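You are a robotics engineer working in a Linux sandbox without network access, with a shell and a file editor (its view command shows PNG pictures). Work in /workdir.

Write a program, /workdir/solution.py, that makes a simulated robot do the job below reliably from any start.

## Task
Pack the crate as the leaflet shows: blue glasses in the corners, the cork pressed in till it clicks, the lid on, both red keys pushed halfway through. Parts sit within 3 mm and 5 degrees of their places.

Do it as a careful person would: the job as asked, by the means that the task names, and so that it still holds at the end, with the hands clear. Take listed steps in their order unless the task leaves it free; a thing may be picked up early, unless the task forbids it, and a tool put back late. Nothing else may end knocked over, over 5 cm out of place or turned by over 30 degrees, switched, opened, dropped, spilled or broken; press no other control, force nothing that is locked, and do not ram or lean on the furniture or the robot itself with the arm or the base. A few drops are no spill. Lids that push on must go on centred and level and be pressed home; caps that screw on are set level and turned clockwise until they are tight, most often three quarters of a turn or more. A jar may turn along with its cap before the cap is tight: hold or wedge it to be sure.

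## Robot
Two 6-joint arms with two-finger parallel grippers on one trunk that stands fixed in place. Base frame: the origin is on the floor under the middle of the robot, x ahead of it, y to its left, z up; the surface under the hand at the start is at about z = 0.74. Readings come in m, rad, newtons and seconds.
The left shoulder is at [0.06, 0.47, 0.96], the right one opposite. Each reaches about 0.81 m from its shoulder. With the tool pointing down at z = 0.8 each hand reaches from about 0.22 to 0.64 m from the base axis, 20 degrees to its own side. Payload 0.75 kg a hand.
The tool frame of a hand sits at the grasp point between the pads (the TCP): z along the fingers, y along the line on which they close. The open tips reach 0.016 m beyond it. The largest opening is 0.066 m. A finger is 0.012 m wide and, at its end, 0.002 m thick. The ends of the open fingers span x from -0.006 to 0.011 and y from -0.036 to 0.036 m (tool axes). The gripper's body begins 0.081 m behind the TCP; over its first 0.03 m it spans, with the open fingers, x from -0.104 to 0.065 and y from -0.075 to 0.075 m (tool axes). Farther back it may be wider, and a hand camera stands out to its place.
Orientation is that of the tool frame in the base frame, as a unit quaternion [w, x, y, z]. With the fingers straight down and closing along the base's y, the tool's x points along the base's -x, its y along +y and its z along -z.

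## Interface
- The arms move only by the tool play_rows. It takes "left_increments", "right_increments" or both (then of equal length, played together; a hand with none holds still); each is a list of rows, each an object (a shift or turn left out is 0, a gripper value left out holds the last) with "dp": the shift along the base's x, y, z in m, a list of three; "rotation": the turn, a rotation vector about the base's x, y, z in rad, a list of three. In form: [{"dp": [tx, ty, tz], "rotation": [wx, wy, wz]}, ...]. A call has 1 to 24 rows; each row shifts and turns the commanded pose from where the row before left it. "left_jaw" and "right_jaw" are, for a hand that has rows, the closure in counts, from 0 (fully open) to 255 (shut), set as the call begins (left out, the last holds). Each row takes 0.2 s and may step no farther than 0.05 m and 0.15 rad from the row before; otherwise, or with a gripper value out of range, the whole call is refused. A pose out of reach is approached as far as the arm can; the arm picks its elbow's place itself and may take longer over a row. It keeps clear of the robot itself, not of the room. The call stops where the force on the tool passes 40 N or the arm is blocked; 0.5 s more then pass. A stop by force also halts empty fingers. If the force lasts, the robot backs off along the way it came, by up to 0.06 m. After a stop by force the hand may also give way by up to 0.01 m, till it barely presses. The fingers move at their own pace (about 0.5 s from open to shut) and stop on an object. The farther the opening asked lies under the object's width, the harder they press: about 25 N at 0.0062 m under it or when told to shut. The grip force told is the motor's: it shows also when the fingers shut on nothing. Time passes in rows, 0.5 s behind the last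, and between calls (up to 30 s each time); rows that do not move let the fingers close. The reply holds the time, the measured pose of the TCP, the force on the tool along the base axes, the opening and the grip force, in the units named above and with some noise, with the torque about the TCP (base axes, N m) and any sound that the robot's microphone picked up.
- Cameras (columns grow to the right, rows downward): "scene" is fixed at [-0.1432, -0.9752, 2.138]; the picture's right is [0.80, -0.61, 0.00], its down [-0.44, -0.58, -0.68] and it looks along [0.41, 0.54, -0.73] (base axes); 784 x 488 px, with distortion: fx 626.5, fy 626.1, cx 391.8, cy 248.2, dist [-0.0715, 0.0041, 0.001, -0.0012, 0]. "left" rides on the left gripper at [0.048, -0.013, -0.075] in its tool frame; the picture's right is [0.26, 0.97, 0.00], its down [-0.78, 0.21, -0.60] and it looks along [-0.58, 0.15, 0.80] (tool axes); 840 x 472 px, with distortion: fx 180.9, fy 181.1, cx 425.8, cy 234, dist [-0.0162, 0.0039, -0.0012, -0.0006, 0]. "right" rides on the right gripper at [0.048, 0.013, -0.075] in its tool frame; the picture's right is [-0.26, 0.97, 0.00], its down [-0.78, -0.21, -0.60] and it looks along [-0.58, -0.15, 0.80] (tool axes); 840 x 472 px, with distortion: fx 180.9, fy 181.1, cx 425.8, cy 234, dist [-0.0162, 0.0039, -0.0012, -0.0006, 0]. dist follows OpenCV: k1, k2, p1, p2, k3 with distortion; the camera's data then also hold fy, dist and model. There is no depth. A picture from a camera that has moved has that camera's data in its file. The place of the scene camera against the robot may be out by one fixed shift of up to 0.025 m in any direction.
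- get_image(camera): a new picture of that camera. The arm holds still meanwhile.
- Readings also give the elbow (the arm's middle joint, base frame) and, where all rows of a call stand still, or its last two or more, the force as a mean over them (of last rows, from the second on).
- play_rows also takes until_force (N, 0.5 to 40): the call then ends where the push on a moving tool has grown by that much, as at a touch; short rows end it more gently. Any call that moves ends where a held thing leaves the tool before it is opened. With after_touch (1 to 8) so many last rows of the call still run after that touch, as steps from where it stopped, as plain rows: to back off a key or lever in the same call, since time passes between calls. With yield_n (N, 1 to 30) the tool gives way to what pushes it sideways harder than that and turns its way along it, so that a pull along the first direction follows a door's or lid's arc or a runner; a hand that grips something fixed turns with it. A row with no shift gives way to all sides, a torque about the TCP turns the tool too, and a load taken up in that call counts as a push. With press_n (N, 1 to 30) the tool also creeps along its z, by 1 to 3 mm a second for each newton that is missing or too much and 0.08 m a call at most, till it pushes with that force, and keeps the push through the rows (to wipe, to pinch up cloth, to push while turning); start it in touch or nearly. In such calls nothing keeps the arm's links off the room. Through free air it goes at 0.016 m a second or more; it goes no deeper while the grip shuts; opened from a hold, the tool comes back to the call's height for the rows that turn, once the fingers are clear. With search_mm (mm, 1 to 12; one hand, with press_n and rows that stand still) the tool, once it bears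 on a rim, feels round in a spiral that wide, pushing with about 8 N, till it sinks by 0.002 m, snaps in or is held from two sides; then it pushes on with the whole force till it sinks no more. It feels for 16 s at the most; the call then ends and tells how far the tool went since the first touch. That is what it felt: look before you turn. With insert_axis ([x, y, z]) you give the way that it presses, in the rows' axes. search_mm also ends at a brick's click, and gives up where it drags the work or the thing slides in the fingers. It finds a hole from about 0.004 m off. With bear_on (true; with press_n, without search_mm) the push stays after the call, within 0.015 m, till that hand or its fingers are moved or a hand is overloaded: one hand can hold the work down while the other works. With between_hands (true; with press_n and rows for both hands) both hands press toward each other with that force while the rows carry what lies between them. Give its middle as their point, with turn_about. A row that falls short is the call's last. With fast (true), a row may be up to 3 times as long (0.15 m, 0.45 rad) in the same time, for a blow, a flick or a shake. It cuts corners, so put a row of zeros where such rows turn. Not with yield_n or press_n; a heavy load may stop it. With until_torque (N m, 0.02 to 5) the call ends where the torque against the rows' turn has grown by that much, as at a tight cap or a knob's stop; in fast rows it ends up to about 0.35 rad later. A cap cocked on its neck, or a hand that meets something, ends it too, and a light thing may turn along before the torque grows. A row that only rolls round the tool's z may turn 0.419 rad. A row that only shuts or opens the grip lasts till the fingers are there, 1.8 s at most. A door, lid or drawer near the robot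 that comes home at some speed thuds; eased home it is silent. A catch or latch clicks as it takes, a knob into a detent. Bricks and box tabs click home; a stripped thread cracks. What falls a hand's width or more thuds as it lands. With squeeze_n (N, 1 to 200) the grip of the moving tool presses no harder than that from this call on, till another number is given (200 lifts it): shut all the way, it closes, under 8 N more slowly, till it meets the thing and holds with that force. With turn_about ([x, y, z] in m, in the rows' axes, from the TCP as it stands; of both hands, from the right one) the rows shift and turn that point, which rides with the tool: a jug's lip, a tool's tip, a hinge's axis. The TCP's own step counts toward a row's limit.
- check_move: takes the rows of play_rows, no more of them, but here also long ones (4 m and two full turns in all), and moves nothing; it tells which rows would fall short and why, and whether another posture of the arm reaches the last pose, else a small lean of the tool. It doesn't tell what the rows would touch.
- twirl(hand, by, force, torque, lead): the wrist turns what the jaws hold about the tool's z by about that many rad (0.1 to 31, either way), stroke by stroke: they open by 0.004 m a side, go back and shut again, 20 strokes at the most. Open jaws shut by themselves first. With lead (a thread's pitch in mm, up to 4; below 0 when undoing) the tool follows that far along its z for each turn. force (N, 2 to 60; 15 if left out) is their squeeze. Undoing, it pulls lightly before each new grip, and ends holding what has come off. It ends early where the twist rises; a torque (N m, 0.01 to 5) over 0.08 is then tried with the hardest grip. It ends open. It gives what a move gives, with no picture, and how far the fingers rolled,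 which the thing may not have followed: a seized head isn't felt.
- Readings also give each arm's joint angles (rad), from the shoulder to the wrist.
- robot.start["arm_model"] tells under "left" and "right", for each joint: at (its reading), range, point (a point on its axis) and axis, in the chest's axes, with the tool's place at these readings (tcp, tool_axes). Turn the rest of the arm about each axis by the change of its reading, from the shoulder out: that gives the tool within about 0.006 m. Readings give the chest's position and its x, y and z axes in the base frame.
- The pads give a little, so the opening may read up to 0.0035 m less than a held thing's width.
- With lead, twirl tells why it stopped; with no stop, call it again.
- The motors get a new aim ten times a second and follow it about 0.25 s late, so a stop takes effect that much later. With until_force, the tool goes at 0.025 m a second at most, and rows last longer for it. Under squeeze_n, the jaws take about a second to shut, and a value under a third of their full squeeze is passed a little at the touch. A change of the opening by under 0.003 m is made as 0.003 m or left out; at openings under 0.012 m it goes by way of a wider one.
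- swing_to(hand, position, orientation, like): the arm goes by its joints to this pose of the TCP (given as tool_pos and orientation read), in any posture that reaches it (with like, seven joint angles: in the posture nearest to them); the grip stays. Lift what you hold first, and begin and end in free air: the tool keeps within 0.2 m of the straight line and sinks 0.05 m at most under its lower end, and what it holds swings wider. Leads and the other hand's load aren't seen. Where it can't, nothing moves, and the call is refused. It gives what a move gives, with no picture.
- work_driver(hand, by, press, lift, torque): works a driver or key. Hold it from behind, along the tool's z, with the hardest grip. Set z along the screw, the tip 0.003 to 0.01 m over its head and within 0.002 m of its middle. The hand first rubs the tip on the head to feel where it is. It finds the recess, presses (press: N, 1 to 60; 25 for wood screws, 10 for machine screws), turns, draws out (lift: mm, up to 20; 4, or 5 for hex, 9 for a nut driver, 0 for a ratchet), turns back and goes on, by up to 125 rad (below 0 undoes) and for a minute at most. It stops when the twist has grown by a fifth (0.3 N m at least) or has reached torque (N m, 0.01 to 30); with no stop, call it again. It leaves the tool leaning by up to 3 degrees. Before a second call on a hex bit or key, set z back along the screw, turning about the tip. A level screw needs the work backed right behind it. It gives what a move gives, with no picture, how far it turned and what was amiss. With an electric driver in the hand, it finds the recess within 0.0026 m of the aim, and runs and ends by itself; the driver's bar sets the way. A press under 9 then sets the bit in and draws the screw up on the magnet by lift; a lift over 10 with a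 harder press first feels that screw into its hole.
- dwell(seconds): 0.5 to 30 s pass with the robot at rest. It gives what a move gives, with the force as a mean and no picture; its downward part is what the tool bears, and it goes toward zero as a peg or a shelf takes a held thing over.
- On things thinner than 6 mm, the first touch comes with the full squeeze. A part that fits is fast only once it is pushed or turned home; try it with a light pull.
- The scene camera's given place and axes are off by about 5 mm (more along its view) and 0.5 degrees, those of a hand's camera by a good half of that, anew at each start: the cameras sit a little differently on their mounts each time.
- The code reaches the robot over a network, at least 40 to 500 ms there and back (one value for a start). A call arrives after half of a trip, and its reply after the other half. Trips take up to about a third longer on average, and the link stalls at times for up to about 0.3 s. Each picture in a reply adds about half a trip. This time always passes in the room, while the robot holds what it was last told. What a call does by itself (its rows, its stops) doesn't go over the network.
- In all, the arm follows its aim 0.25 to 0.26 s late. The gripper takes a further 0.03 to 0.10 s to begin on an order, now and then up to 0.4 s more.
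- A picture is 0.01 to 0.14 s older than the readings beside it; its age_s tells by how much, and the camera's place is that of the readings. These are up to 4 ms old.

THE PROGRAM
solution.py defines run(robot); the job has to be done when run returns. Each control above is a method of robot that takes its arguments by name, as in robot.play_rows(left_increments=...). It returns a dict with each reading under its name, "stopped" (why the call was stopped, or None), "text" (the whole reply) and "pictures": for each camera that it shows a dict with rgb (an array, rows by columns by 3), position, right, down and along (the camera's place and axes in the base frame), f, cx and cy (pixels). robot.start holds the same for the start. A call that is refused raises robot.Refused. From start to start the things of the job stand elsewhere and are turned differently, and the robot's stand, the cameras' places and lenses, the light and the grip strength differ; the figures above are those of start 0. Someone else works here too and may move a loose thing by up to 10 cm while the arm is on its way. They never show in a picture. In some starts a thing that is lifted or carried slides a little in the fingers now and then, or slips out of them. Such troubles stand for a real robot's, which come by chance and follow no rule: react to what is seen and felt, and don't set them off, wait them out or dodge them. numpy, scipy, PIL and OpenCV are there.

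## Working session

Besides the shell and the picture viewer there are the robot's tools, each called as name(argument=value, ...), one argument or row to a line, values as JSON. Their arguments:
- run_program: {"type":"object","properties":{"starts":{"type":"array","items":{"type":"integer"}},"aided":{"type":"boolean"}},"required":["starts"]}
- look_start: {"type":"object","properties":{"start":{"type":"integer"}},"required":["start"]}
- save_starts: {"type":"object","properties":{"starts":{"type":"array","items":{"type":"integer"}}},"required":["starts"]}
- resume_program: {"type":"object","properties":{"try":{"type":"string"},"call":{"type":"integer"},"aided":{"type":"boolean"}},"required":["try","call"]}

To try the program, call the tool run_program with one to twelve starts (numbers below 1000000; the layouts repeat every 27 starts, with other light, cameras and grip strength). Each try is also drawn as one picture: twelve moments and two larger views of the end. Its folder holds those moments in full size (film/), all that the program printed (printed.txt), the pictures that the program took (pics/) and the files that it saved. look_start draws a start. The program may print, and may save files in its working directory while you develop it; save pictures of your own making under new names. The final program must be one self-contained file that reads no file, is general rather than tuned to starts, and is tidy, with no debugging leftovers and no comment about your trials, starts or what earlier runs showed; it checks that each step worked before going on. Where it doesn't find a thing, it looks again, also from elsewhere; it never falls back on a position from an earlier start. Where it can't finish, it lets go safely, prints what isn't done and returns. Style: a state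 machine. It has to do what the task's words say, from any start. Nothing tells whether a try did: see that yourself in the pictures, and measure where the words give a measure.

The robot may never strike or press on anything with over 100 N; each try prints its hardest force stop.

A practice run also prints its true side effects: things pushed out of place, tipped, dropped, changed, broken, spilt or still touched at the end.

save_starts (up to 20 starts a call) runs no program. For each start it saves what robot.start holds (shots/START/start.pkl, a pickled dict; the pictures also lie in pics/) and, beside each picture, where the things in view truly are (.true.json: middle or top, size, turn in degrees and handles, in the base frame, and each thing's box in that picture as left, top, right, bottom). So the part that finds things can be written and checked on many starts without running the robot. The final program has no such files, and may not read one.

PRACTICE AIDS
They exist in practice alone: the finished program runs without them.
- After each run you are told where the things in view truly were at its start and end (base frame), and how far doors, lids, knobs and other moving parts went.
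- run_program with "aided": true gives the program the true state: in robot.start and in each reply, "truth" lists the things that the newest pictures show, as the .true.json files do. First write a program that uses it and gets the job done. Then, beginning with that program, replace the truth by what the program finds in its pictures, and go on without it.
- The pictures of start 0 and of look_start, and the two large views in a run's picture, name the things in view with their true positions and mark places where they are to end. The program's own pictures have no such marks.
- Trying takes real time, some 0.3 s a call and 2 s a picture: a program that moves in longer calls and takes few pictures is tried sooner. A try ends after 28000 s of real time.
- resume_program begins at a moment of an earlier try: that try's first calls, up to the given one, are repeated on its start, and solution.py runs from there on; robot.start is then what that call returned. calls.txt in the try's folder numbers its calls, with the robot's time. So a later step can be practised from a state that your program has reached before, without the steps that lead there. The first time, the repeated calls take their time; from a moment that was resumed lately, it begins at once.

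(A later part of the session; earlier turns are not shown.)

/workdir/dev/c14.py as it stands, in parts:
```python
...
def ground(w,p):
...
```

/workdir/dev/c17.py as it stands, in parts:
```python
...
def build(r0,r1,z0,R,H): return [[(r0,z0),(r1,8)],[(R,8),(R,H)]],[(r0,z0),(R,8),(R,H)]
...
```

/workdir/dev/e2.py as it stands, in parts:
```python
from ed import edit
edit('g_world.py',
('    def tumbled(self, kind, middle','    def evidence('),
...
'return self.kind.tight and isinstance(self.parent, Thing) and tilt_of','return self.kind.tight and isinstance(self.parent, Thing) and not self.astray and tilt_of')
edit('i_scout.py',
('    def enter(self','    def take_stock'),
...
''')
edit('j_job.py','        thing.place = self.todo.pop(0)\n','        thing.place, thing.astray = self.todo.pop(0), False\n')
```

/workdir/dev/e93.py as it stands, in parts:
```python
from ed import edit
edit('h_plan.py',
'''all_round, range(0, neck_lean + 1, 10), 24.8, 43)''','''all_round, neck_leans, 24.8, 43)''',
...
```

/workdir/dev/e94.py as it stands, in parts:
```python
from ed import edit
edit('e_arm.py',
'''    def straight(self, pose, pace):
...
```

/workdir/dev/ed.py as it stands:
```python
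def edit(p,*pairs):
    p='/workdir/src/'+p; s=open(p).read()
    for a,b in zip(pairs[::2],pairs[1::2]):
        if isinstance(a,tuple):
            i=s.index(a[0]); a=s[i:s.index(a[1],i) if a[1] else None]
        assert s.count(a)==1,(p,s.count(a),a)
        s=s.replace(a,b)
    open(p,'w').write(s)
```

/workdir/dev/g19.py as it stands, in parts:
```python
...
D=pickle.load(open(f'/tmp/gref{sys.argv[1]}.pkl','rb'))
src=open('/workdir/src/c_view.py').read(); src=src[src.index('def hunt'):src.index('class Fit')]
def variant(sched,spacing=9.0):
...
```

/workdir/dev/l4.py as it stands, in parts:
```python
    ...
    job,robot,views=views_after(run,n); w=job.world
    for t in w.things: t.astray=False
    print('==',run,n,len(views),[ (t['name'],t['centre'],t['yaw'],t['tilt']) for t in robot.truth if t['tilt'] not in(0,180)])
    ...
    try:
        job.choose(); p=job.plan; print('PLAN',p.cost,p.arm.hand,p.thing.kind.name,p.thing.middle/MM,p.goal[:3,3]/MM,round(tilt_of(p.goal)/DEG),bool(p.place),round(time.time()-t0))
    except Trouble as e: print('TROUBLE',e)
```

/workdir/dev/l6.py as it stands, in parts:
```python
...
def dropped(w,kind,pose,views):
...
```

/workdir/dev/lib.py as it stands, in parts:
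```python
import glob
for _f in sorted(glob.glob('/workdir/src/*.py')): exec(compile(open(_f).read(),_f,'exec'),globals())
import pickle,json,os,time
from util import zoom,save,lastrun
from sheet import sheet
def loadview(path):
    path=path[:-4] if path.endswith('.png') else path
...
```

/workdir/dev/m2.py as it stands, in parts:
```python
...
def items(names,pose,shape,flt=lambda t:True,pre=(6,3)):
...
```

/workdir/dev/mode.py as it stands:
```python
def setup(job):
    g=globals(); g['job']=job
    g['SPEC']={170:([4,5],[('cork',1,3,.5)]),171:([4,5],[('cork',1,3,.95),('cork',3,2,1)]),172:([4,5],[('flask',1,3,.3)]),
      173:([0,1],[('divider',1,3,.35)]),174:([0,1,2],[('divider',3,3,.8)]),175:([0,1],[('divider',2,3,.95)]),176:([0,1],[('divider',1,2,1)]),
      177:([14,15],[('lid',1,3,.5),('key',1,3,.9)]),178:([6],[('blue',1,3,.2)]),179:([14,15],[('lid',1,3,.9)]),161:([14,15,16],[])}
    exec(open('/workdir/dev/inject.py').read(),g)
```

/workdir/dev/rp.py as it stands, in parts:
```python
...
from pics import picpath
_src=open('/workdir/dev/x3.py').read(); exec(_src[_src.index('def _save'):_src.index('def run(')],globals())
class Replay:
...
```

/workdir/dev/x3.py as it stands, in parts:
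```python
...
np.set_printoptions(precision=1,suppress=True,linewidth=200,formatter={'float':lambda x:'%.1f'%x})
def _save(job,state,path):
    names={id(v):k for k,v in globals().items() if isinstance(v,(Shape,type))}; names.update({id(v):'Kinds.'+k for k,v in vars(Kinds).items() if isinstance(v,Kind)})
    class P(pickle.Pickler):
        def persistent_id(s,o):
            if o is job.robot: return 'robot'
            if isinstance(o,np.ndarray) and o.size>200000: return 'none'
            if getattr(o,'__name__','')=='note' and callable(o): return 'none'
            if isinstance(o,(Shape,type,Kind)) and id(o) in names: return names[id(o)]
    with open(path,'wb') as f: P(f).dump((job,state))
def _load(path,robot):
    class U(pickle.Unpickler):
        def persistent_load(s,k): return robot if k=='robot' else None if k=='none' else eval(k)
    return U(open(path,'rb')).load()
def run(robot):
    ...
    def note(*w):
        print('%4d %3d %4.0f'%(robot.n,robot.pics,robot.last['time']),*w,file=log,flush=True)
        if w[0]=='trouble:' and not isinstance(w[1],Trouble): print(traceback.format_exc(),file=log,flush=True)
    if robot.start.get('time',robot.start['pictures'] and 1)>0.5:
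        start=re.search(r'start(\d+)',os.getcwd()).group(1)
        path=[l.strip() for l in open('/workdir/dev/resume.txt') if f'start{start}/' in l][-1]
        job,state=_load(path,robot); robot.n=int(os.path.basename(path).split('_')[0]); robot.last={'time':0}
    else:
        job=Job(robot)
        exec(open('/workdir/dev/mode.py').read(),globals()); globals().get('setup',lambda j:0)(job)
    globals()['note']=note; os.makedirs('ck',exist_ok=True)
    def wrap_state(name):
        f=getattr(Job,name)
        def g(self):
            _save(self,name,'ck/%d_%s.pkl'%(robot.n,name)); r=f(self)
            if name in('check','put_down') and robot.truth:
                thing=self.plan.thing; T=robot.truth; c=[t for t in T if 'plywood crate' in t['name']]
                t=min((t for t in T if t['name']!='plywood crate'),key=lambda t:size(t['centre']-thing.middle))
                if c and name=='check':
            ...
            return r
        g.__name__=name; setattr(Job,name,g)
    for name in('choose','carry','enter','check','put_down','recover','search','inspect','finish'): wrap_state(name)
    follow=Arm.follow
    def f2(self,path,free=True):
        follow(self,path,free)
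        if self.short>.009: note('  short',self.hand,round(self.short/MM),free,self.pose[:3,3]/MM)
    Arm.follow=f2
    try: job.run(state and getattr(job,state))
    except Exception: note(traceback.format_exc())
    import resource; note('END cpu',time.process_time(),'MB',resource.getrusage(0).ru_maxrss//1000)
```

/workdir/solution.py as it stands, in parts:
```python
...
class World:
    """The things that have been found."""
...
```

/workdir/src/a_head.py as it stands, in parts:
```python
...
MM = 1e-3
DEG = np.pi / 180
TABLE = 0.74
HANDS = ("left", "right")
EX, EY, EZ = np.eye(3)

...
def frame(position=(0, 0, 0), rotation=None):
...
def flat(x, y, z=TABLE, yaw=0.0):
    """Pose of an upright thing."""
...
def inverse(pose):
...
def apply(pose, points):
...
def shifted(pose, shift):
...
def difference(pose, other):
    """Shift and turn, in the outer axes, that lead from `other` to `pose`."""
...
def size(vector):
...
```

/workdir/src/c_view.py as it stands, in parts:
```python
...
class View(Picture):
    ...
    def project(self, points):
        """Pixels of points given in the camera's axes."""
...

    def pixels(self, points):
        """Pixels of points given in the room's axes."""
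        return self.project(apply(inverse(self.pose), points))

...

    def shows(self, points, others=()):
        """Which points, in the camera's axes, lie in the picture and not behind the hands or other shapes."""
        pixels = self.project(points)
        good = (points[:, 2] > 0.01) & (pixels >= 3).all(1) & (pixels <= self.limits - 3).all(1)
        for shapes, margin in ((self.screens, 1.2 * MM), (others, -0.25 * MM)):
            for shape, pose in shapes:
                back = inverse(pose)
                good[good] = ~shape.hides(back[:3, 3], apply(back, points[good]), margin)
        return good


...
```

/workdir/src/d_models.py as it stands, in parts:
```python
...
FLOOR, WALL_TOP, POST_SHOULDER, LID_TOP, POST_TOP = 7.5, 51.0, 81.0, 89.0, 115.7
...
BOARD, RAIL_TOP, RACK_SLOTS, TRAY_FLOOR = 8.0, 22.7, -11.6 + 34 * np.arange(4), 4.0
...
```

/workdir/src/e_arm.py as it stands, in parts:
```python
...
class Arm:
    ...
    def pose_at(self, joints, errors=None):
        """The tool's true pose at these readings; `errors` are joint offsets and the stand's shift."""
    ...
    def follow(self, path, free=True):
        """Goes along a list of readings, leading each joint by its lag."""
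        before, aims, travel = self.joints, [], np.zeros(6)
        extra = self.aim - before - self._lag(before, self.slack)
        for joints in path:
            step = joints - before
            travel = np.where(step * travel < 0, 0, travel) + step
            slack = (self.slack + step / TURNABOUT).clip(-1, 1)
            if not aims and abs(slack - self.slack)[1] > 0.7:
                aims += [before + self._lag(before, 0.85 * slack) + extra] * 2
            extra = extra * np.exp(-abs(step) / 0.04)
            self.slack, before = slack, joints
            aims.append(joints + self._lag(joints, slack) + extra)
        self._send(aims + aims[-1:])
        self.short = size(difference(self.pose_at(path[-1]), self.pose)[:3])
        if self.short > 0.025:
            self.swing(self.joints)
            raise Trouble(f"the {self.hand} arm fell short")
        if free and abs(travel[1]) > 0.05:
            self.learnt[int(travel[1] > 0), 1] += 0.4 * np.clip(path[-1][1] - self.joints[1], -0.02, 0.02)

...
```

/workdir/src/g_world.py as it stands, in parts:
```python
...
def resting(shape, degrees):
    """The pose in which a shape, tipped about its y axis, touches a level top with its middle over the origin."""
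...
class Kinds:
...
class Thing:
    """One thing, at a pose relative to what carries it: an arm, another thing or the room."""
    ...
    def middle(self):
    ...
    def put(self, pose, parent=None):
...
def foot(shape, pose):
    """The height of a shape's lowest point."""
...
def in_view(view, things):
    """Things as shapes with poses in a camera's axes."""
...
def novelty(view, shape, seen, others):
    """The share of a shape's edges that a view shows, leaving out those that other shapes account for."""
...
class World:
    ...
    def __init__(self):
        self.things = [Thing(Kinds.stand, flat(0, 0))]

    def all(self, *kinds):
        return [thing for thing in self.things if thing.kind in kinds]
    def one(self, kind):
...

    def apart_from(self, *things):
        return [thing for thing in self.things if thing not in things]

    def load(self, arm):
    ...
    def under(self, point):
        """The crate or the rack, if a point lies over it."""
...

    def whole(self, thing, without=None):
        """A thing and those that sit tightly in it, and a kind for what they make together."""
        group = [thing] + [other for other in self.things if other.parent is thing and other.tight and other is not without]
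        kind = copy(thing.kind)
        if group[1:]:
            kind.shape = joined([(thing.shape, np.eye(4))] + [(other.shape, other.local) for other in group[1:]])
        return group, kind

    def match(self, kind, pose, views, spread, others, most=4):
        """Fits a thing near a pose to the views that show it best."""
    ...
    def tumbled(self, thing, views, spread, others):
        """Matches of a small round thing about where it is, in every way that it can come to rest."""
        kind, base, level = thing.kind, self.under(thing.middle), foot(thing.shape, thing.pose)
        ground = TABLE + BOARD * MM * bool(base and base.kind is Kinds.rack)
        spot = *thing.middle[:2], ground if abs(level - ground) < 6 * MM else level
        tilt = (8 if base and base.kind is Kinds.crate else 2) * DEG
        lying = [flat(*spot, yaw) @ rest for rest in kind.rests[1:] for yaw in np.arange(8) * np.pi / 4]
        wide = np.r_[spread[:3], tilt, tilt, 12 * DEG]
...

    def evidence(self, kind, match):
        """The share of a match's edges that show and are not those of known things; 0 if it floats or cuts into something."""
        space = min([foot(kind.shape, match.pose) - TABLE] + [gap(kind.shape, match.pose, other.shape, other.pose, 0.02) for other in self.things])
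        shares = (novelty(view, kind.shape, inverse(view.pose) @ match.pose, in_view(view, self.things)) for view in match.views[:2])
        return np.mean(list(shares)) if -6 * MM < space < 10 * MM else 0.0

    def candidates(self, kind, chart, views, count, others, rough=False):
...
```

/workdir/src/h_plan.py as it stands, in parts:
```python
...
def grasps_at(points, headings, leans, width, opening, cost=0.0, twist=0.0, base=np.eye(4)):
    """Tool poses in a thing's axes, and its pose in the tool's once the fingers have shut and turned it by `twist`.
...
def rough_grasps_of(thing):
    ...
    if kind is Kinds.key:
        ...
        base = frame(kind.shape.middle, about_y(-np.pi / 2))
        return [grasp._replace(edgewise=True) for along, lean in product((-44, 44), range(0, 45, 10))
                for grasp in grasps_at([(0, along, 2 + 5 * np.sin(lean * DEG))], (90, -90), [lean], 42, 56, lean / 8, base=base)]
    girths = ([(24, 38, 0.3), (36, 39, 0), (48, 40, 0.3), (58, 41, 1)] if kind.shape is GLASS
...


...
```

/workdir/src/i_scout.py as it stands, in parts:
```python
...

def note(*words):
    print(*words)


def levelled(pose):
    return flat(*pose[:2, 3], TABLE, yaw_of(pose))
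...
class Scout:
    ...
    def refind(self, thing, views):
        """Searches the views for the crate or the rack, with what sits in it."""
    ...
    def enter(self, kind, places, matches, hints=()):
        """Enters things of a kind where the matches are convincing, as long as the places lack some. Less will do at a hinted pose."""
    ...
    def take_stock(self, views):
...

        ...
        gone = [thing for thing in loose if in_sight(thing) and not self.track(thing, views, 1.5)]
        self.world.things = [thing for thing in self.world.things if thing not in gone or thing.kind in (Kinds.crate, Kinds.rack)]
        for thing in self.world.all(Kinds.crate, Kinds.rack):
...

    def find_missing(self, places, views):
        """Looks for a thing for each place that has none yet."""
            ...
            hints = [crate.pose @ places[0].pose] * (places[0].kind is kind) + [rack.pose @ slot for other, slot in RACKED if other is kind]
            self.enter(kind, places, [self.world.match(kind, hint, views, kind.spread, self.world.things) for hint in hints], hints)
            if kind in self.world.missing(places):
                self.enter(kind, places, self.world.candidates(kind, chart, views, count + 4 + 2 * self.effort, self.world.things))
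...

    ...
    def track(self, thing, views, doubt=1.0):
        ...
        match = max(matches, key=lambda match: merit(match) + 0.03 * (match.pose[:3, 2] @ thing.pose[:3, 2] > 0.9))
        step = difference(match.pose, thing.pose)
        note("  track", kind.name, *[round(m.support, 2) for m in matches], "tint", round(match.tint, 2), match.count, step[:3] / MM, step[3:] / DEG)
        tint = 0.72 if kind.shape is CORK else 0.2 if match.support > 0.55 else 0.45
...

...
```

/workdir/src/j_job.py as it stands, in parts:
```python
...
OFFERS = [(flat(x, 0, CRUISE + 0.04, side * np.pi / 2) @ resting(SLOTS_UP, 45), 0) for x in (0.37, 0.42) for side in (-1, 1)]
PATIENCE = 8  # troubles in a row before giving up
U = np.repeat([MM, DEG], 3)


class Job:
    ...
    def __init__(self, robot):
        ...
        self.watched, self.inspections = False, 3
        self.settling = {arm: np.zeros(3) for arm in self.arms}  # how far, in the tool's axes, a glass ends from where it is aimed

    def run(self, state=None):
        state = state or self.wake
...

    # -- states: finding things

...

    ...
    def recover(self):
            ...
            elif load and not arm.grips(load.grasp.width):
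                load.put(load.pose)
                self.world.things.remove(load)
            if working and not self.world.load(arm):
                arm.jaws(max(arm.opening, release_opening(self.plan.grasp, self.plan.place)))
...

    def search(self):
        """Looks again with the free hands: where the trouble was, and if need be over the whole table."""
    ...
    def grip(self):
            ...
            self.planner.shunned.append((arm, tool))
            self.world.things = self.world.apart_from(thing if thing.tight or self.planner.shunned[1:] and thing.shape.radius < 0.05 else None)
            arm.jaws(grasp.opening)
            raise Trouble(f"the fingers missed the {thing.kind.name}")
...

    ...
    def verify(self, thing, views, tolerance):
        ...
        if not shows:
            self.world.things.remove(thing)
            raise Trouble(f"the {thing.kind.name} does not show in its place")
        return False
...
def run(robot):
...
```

```bash
cd /workdir/dev; cat > e3.py <<'EOF'
from ed import edit
edit('g_world.py',
'''        self.things = [Thing(Kinds.stand, flat(0, 0))]
''','''        self.things = [Thing(Kinds.stand, flat(0, 0))]
        self.lost = {}  # for each kind, where one of its things was last had
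''',
'''    def apart_from(self, *things):
''','''    def forget(self, thing):
        thing.put(thing.pose)
        self.lost[thing.kind] = thing.pose
        self.things.remove(thing)

    def apart_from(self, *things):
''',
('        kind, base, level = thing.kind, self.under','        lying = [flat(*spot'),
'''        kind, level, ground = thing.kind, foot(thing.shape, thing.pose), self.ground(thing.middle)
        spot = *thing.middle[:2], ground if abs(level - ground) < 6 * MM else level
        tilt = (8 if self.under(thing.middle) is self.one(Kinds.crate) else 2) * DEG
''',
'''    def whole(self, thing''','''    def ground(self, point):
        """The height at which a thing comes to rest when it falls at a point."""
        base = self.under(point)
        return TABLE + (0 if base is None else BOARD if base.kind is Kinds.rack else WALL_TOP) * MM

    def whole(self, thing''',
'''    def evidence(self''','''    def dropped(self, kind, views):
        """Matches of a divider under where it was lost; it keeps about its heading as it falls."""
        pose, matches, spread = self.lost[kind], [], np.array([12 * MM, 12 * MM, 5 * MM, 8 * DEG, 8 * DEG, 8 * DEG])
        below = flat(*apply(pose, kind.shape.middle)[:2], 0, np.arctan2(-pose[0, 1], pose[1, 1]))
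        for across, degrees in product(np.arange(-48, 49, 16) * MM, (0, 35, -35, 65, -65, 90, -90, 115, -115)):
            spot = below @ frame((across, 0, 0))
            level = self.ground(spot[:3, 3])
            level -= 0.02 * (level > TABLE + 0.03 and abs(degrees) < 45)
            matches.append(self.match(kind, shifted(spot, level * EZ) @ resting(kind.shape, degrees), views, spread, self.things))
        matches = sorted(matches, key=lambda match: match.support + self.evidence(kind, match))[-6:]
        for factor in (0.8, 0.4):
            matches = [max(match, self.match(kind, match.pose, views, factor * spread, self.things), key=merit) for match in matches]
        return matches

    def evidence(self''')
edit('i_scout.py',
('        self.world.things = [thing for thing in self.world.things if thing not in gone','    def find_missing'),
'''        for thing in gone:
            if thing.kind not in (Kinds.crate, Kinds.rack):
                self.world.forget(thing)
        for thing in self.world.all(Kinds.crate, Kinds.rack):
            if thing in gone:
                self.refind(thing, views)

''',
'''            self.enter(kind, places, [self.world.match(kind, hint, views, kind.spread, self.world.things) for hint in hints], hints)
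''','''            matches = [self.world.match(kind, hint, views, kind.spread, self.world.things) for hint in hints]
            if kind in (Kinds.slots_up, Kinds.slots_down) and kind in self.world.lost:
                matches += self.world.dropped(kind, views)
            self.enter(kind, places, matches, hints)
''')
edit('j_job.py',
'''                load.put(load.pose)
                self.world.things.remove(load)
''','''                self.world.forget(load)
''',
'''            self.world.things = self.world.apart_from(thing if thing.tight or self.planner.shunned[1:] and thing.shape.radius < 0.05 else None)
''','''            if thing.tight or thing.astray or self.planner.shunned[1:] and thing.shape.radius < 0.05:
                self.world.forget(thing)
''',
'''            self.world.things.remove(thing)
            raise''','''            self.world.forget(thing)
            raise''')
edit('h_plan.py',
'''for along, lean in product((-44, 44), range(0, 45, 10))
                for grasp in grasps_at([(0, along, 2 + 5 * np.sin(lean * DEG))], (90, -90), [lean], 42, 56, lean / 8, base=base)]''',
'''for along, lean, opening in product((-44, 44, -72, 72), range(0, 45, 10), (56, 49))
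                for grasp in grasps_at([(0, along, 2 + 5 * np.sin(lean * DEG))], (90, -90), [lean], 42, opening,
                                       lean / 8 + (abs(along) - 44) / 8 + (56 - opening) / 4, base=base)]''')
EOF
python e3.py; sed -i 's/^    for t in w.things: t.astray=False$/    for t in w.things: t.astray=False\n    n0=cks(run,"search"); n0=[k for k in n0 if k<=n]; j0=[j for j in (resume(run,k,"search")[0] for k in n0) if j.plan and j.plan.thing not in j.world.things]; w.lost={j.plan.thing.kind:j.plan.thing.pose for j in j0[:1]}/' l4.py; sed -i 's/^    rp.note=.*/    rp.note=lambda *a: a[0]=="found" and print(*a); import lib; lib.note=rp.note/' l4.py;  (python l4.py 022_start173:105 022_start173:126 022_start176:82 > /tmp/a0.txt & python l4.py 022_start176:101 022_start175:147 018_start62:81 > /tmp/a1.txt; wait); cat /tmp/a0.txt /tmp/a1.txt
```

```text
== 022_start173 105 2 []
found divider with its slots up 0.8 1.0 [520.3 228.2 769.9] 0 False
missing {} 7
missing {} 7
PLAN 0.04812666047140454 left divider with its slots up [520.3 228.2 769.9] [344.    2.1 747.5] 0 True 7
== 022_start173 126 10 [('card divider', [0.492, 0.233, 0.749], -90.0, 90)]
found divider with its slots up 0.77 1.0 [496.6 227.9 749.1] 89 False
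missing {} 21
missing {} 21
PLAN 0.04000000000000001 right crate [289.7 -47.7 797.8] [315.   0. 740.] 0 False 21
== 022_start176 82 2 [('card divider', [0.503, 0.302, 0.758], -90.0, 114)]
found divider with its slots up 0.65 1.0 [502.8 296.8 758.9] 113 False
missing {} 8
missing {} 8
PLAN 0.21647058823530793 left divider with its slots up [560.4 297.1 770.2] [343.    1.7 747.5] 0 True 8
== 022_start176 101 10 [('card divider', [0.494, 0.301, 0.749], -90.0, 90)]
found divider with its slots up 0.79 1.0 [494.1 296.8 750.3] 91 False
missing {} 15
missing {} 15
PLAN 0.3320740952308371 left divider with its slots up [560.3 297.3 770.4] [343.1   1.5 746.9] 0 True 15
== 022_start175 147 4 [('card divider', [0.302, 0.006, 0.791], -90.0, 16), ('green flask', [0.487, 0.39, 0.773], 134.0, 14)]
found divider with its slots up 0.78 1.0 [304.2   3.2 791.1] 16 False
missing {} 15
missing {} 15
PLAN 0.32778134505206735 left divider with its slots up [304.2   3.2 791.1] [291.1  -1.4 747.2] 0 True 15
== 018_start62 81 2 [('green flask', [0.422, 0.391, 0.773], 162.0, 15)]
found divider with its slots up 0.83 1.0 [516.4 221.3 769.3] 2 False
missing {} 8
missing {} 8
PLAN 0.16910925009485875 left divider with its slots up [516.4 221.3 769.3] [338.9   2.5 747.5] 0 True 8
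numpy/_core/fromnumeric.py:3860: RuntimeWarning: Mean of empty slice.
  return _methods._mean(a, axis=axis, dtype=dtype,
numpy/_core/_methods.py:144: RuntimeWarning: invalid value encountered in scalar divide
  ret = ret.dtype.type(ret / rcount)
```

```bash
cd /workdir/dev; cat > e4.py <<'EOF'
from ed import edit
edit('g_world.py','''        shares = (novelty(view, kind.shape, inverse(view.pose) @ match.pose, in_view(view, self.things)) for view in match.views[:2])
        return np.mean(list(shares)) if -6 * MM < space < 10 * MM else 0.0
''','''        if not (match.views and -6 * MM < space < 10 * MM):
            return 0.0
        return np.mean([novelty(view, kind.shape, inverse(view.pose) @ match.pose, in_view(view, self.things)) for view in match.views[:2]])
''')
edit('j_job.py','if thing.tight or thing.astray or self.planner','if thing.kind.tight or self.planner')
EOF
python e4.py; sed 's/^    try:$/    w.things=[t for t in w.things if not (t.kind is Kinds.slots_up and t.tight and not t.place)]; job.crate.put(WORK_SPOT)\n    try:/' l4.py | sed 's/round(tilt_of(p.goal)\/DEG),/round(tilt_of(p.goal)\/DEG),p.grasp.opening,p.grasp.pose[:3,3]\/MM,/' > l7.py; (python l7.py 022_start173:126 022_start176:82 > /tmp/a0.txt & python l7.py 022_start176:101 > /tmp/a1.txt; wait); cat /tmp/a0.txt /tmp/a1.txt | grep -v missing
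```

```text
== 022_start173 126 10 [('card divider', [0.492, 0.233, 0.749], -90.0, 90)]
found divider with its slots up 0.77 1.0 [496.6 227.9 749.1] 89 False
PLAN 2.921963789228188 left divider with its slots up [496.6 227.9 749.1] [420.   14.8 911.1] 45 0.056 [-14.  49.  21.] False 21
== 022_start176 82 2 [('card divider', [0.503, 0.302, 0.758], -90.0, 114)]
found divider with its slots up 0.65 1.0 [502.8 296.8 758.9] 113 False
PLAN 3.0825454848665217 left key [438.  231.3 756.1] [330. 200. 748.] 0 0.066 [-6.   0.  13.5] False 8
== 022_start176 101 10 [('card divider', [0.494, 0.301, 0.749], -90.0, 90)]
found divider with its slots up 0.79 1.0 [494.1 296.8 750.3] 91 False
PLAN 3.287315456481937 left key [437.4 231.9 755.7] [330. 200. 748.] 0 0.066 [-6.   0.  13.5] False 18
```

```bash
cd /workdir/dev; sed -i 's/job.crate.put(WORK_SPOT)/job.crate.put(WORK_SPOT); w.things=w.apart_from(*w.all(Kinds.key,Kinds.cork))/' l7.py; (python l7.py 022_start176:82 > /tmp/a0.txt & python l7.py 022_start176:101 > /tmp/a1.txt; wait); cat /tmp/a0.txt /tmp/a1.txt | grep -v missing
```

```text
== 022_start176 82 2 [('card divider', [0.503, 0.302, 0.758], -90.0, 114)]
found divider with its slots up 0.65 1.0 [502.8 296.8 758.9] 113 False
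TROUBLE the divider with its slots up is out of reach
== 022_start176 101 10 [('card divider', [0.494, 0.301, 0.749], -90.0, 90)]
found divider with its slots up 0.79 1.0 [494.1 296.8 750.3] 91 False
TROUBLE the divider with its slots up is out of reach
```

```bash
cd /workdir/dev; cat > e5.py <<'EOF'
from ed import edit
edit('a_head.py','EX, EY, EZ = np.eye(3)','EZ = np.array([0.0, 0.0, 1.0])')
edit('c_view.py',('    def pixels(self, points)','    def shows(self'),'')
edit('e_arm.py','''        self.short = size(difference(self.pose_at(path[-1]), self.pose)[:3])
        if self.short > 0.025:''','''        if size(difference(self.pose_at(path[-1]), self.pose)[:3]) > 0.025:''')
edit('i_scout.py','''def note(*words):
    print(*words)


''','','''        step = difference(match.pose, thing.pose)
''','','step[:3] / MM, step[3:] / DEG)','difference(match.pose, thing.pose) / U)')
edit('j_job.py','U = np.repeat([MM, DEG], 3)\n','',
('    def run(self, state=None):','    # -- states: finding things'),
'''    def run(self):
        for _ in range(MOST_STEPS):
            try:
                self.state = self.state()
            except (Trouble, self.robot.Refused, ValueError, cv2.error) as trouble:
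                print("trouble:", trouble)
                self.troubles += 1
                self.state = self.recover if self.crate else self.survey
                if self.troubles >= PATIENCE:
                    self.state = self.give_up if self.troubles < PATIENCE + 3 else None
            if self.state is None:
                break
        for place in self.undone + self.todo:
            print(f"not done: the {place.kind.name} is not in its place")

''',
'PATIENCE = 8  # troubles in a row before giving up\n','PATIENCE = 8  # troubles in a row before giving up\nMOST_STEPS = 800\n',
'''from where it is aimed
''','''from where it is aimed
        self.state = self.wake
''')
EOF
python e5.py; cd ..; cat > build.py <<'EOF'
"""python build.py [dev tail ...]: concatenates src/*.py (+ dev tails) into solution.py; without a tail the note(...) lines are left out"""
import glob,sys,re
parts=[open(f).read().strip('\n') for f in sorted(glob.glob('/workdir/src/*.py'))+sys.argv[1:]]
text='\n\n\n'.join(parts)+'\n'
if not sys.argv[1:]: text=re.sub(r'(?m)^ *note\(.*\n','',text)
open('/workdir/solution.py','w').write(text)
compile(text,'solution.py','exec')
EOF
python - <<'EOF'
import re
p='/workdir/dev/x3.py'; s=open(p).read()
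s=s.replace("def _save(job","U=np.repeat([MM,DEG],3); _print=print\ndef _save(job")
s=s.replace("        print('%4d","        _print('%4d").replace("print(traceback.format_exc(),file=log","_print(traceback.format_exc(),file=log")
s=s.replace("globals()['note']=note;","globals()['note']=globals()['print']=note;")
s=s.replace("        if self.short>.009: note('  short',self.hand,round(self.short/MM)","        short=size(difference(self.pose_at(path[-1]),self.pose)[:3])\n        if short>.009: note('  short',self.hand,round(short/MM)")
s=s.replace("    try: job.run(state and getattr(job,state))","    job.state=getattr(job,state or 'wake')\n    try: job.run()")
s=s.replace("    class U(pickle.Unpickler)","    class Un(pickle.Unpickler)").replace("return U(open(path","return Un(open(path")
open(p,'w').write(s)
p='/workdir/dev/lib.py'; s=open(p).read()
s=s.replace("import pickle,json,os,time","import pickle,json,os,time\nU=np.repeat([MM,DEG],3); note=print\nView.pixels=lambda s,p:s.project(apply(inverse(s.pose),p))\nThing.astray=False; World.lost={}")
open(p,'w').write(s)
EOF
echo "" > dev/mode.py; python build.py; cat > dev/unused.py <<'EOF'
import ast,re,collections
s=open('/workdir/solution.py').read(); t=ast.parse(s)
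words=collections.Counter(re.findall(r'[A-Za-z_]\w*',re.sub(r'(?s)""".*?"""|#[^\n]*','',s)))
print('once:',[w for w,c in words.items() if c==1 and (re.search(r'def %s\b|^%s\b|self\.%s\b *[,=]|class %s\b|import.*\b%s\b'%((w,)*5),s,re.M))])
for f in ast.walk(t):
    if isinstance(f,ast.FunctionDef):
        st={n.id for n in ast.walk(f) if isinstance(n,ast.Name) and isinstance(n.ctx,ast.Store)}|{a.arg for a in f.args.args}
        ld={n.id for n in ast.walk(f) if isinstance(n,ast.Name) and isinstance(n.ctx,ast.Load)}
        u=st-ld-{'_','self'}
        if u: print(f.name,u)
import builtins
defined={n.id for n in ast.walk(t) if isinstance(n,ast.Name) and isinstance(n.ctx,ast.Store)}|{a.arg for a in ast.walk(t) if isinstance(a,ast.arg)}|{n.name for n in ast.walk(t) if isinstance(n,(ast.FunctionDef,ast.ClassDef,ast.ExceptHandler))}|{(a.asname or a.name) for a in ast.walk(t) if isinstance(a,ast.alias)}
print('undefined',{n.id for n in ast.walk(t) if isinstance(n,ast.Name)}-defined-set(dir(builtins)))
st={n.attr for n in ast.walk(t) if isinstance(n,ast.Attribute) and isinstance(n.ctx,ast.Store)}; ld={n.attr for n in ast.walk(t) if isinstance(n,ast.Attribute) and isinstance(n.ctx,ast.Load)}
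print('attrs never read',st-ld)
L=s.split('\n'); print(len(L),'lines; >120:',sum(len(l)>120 for l in L),'>140:',sum(len(l)>140 for l in L))
EOF
python dev/unused.py; python -c "import black" 2>&1 | tail -1
```

```text
once: ['numpy']
outline {'eye'}
undefined set()
attrs never read {'force'}
2243 lines; >120: 124 >140: 31
ModuleNotFoundError: No module named 'black'
```

```bash
cd /workdir; ls; wc -l src/*.py solution.py; cat dev/mode.py; df -h /workdir | tail -1; ls runs | sed 's/_.*//' | sort | uniq -c | tail -8; cat build.py
```

```text
bak
build.py
dev
pics
runs
shots
solution.py
src
start0
v
    95 src/a_head.py
   106 src/b_shape.py
   245 src/c_view.py
   121 src/d_models.py
   230 src/e_arm.py
    67 src/f_calib.py
   343 src/g_world.py
   310 src/h_plan.py
   242 src/i_scout.py
   483 src/j_job.py
  2242 solution.py
  4484 total

/dev/vda        252G  7.4G   74G  10% /
      6 008
      2 009
     12 017
      4 018
     11 019
     11 020
     11 021
     11 022
"""python build.py [dev tail ...]: concatenates src/*.py (+ dev tails) into solution.py; without a tail the note(...) lines are left out"""
import glob,sys,re
parts=[open(f).read().strip('\n') for f in sorted(glob.glob('/workdir/src/*.py'))+sys.argv[1:]]
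text='\n\n\n'.join(parts)+'\n'
if not sys.argv[1:]: text=re.sub(r'(?m)^ *note\(.*\n','',text)
open('/workdir/solution.py','w').write(text)
compile(text,'solution.py','exec')
```

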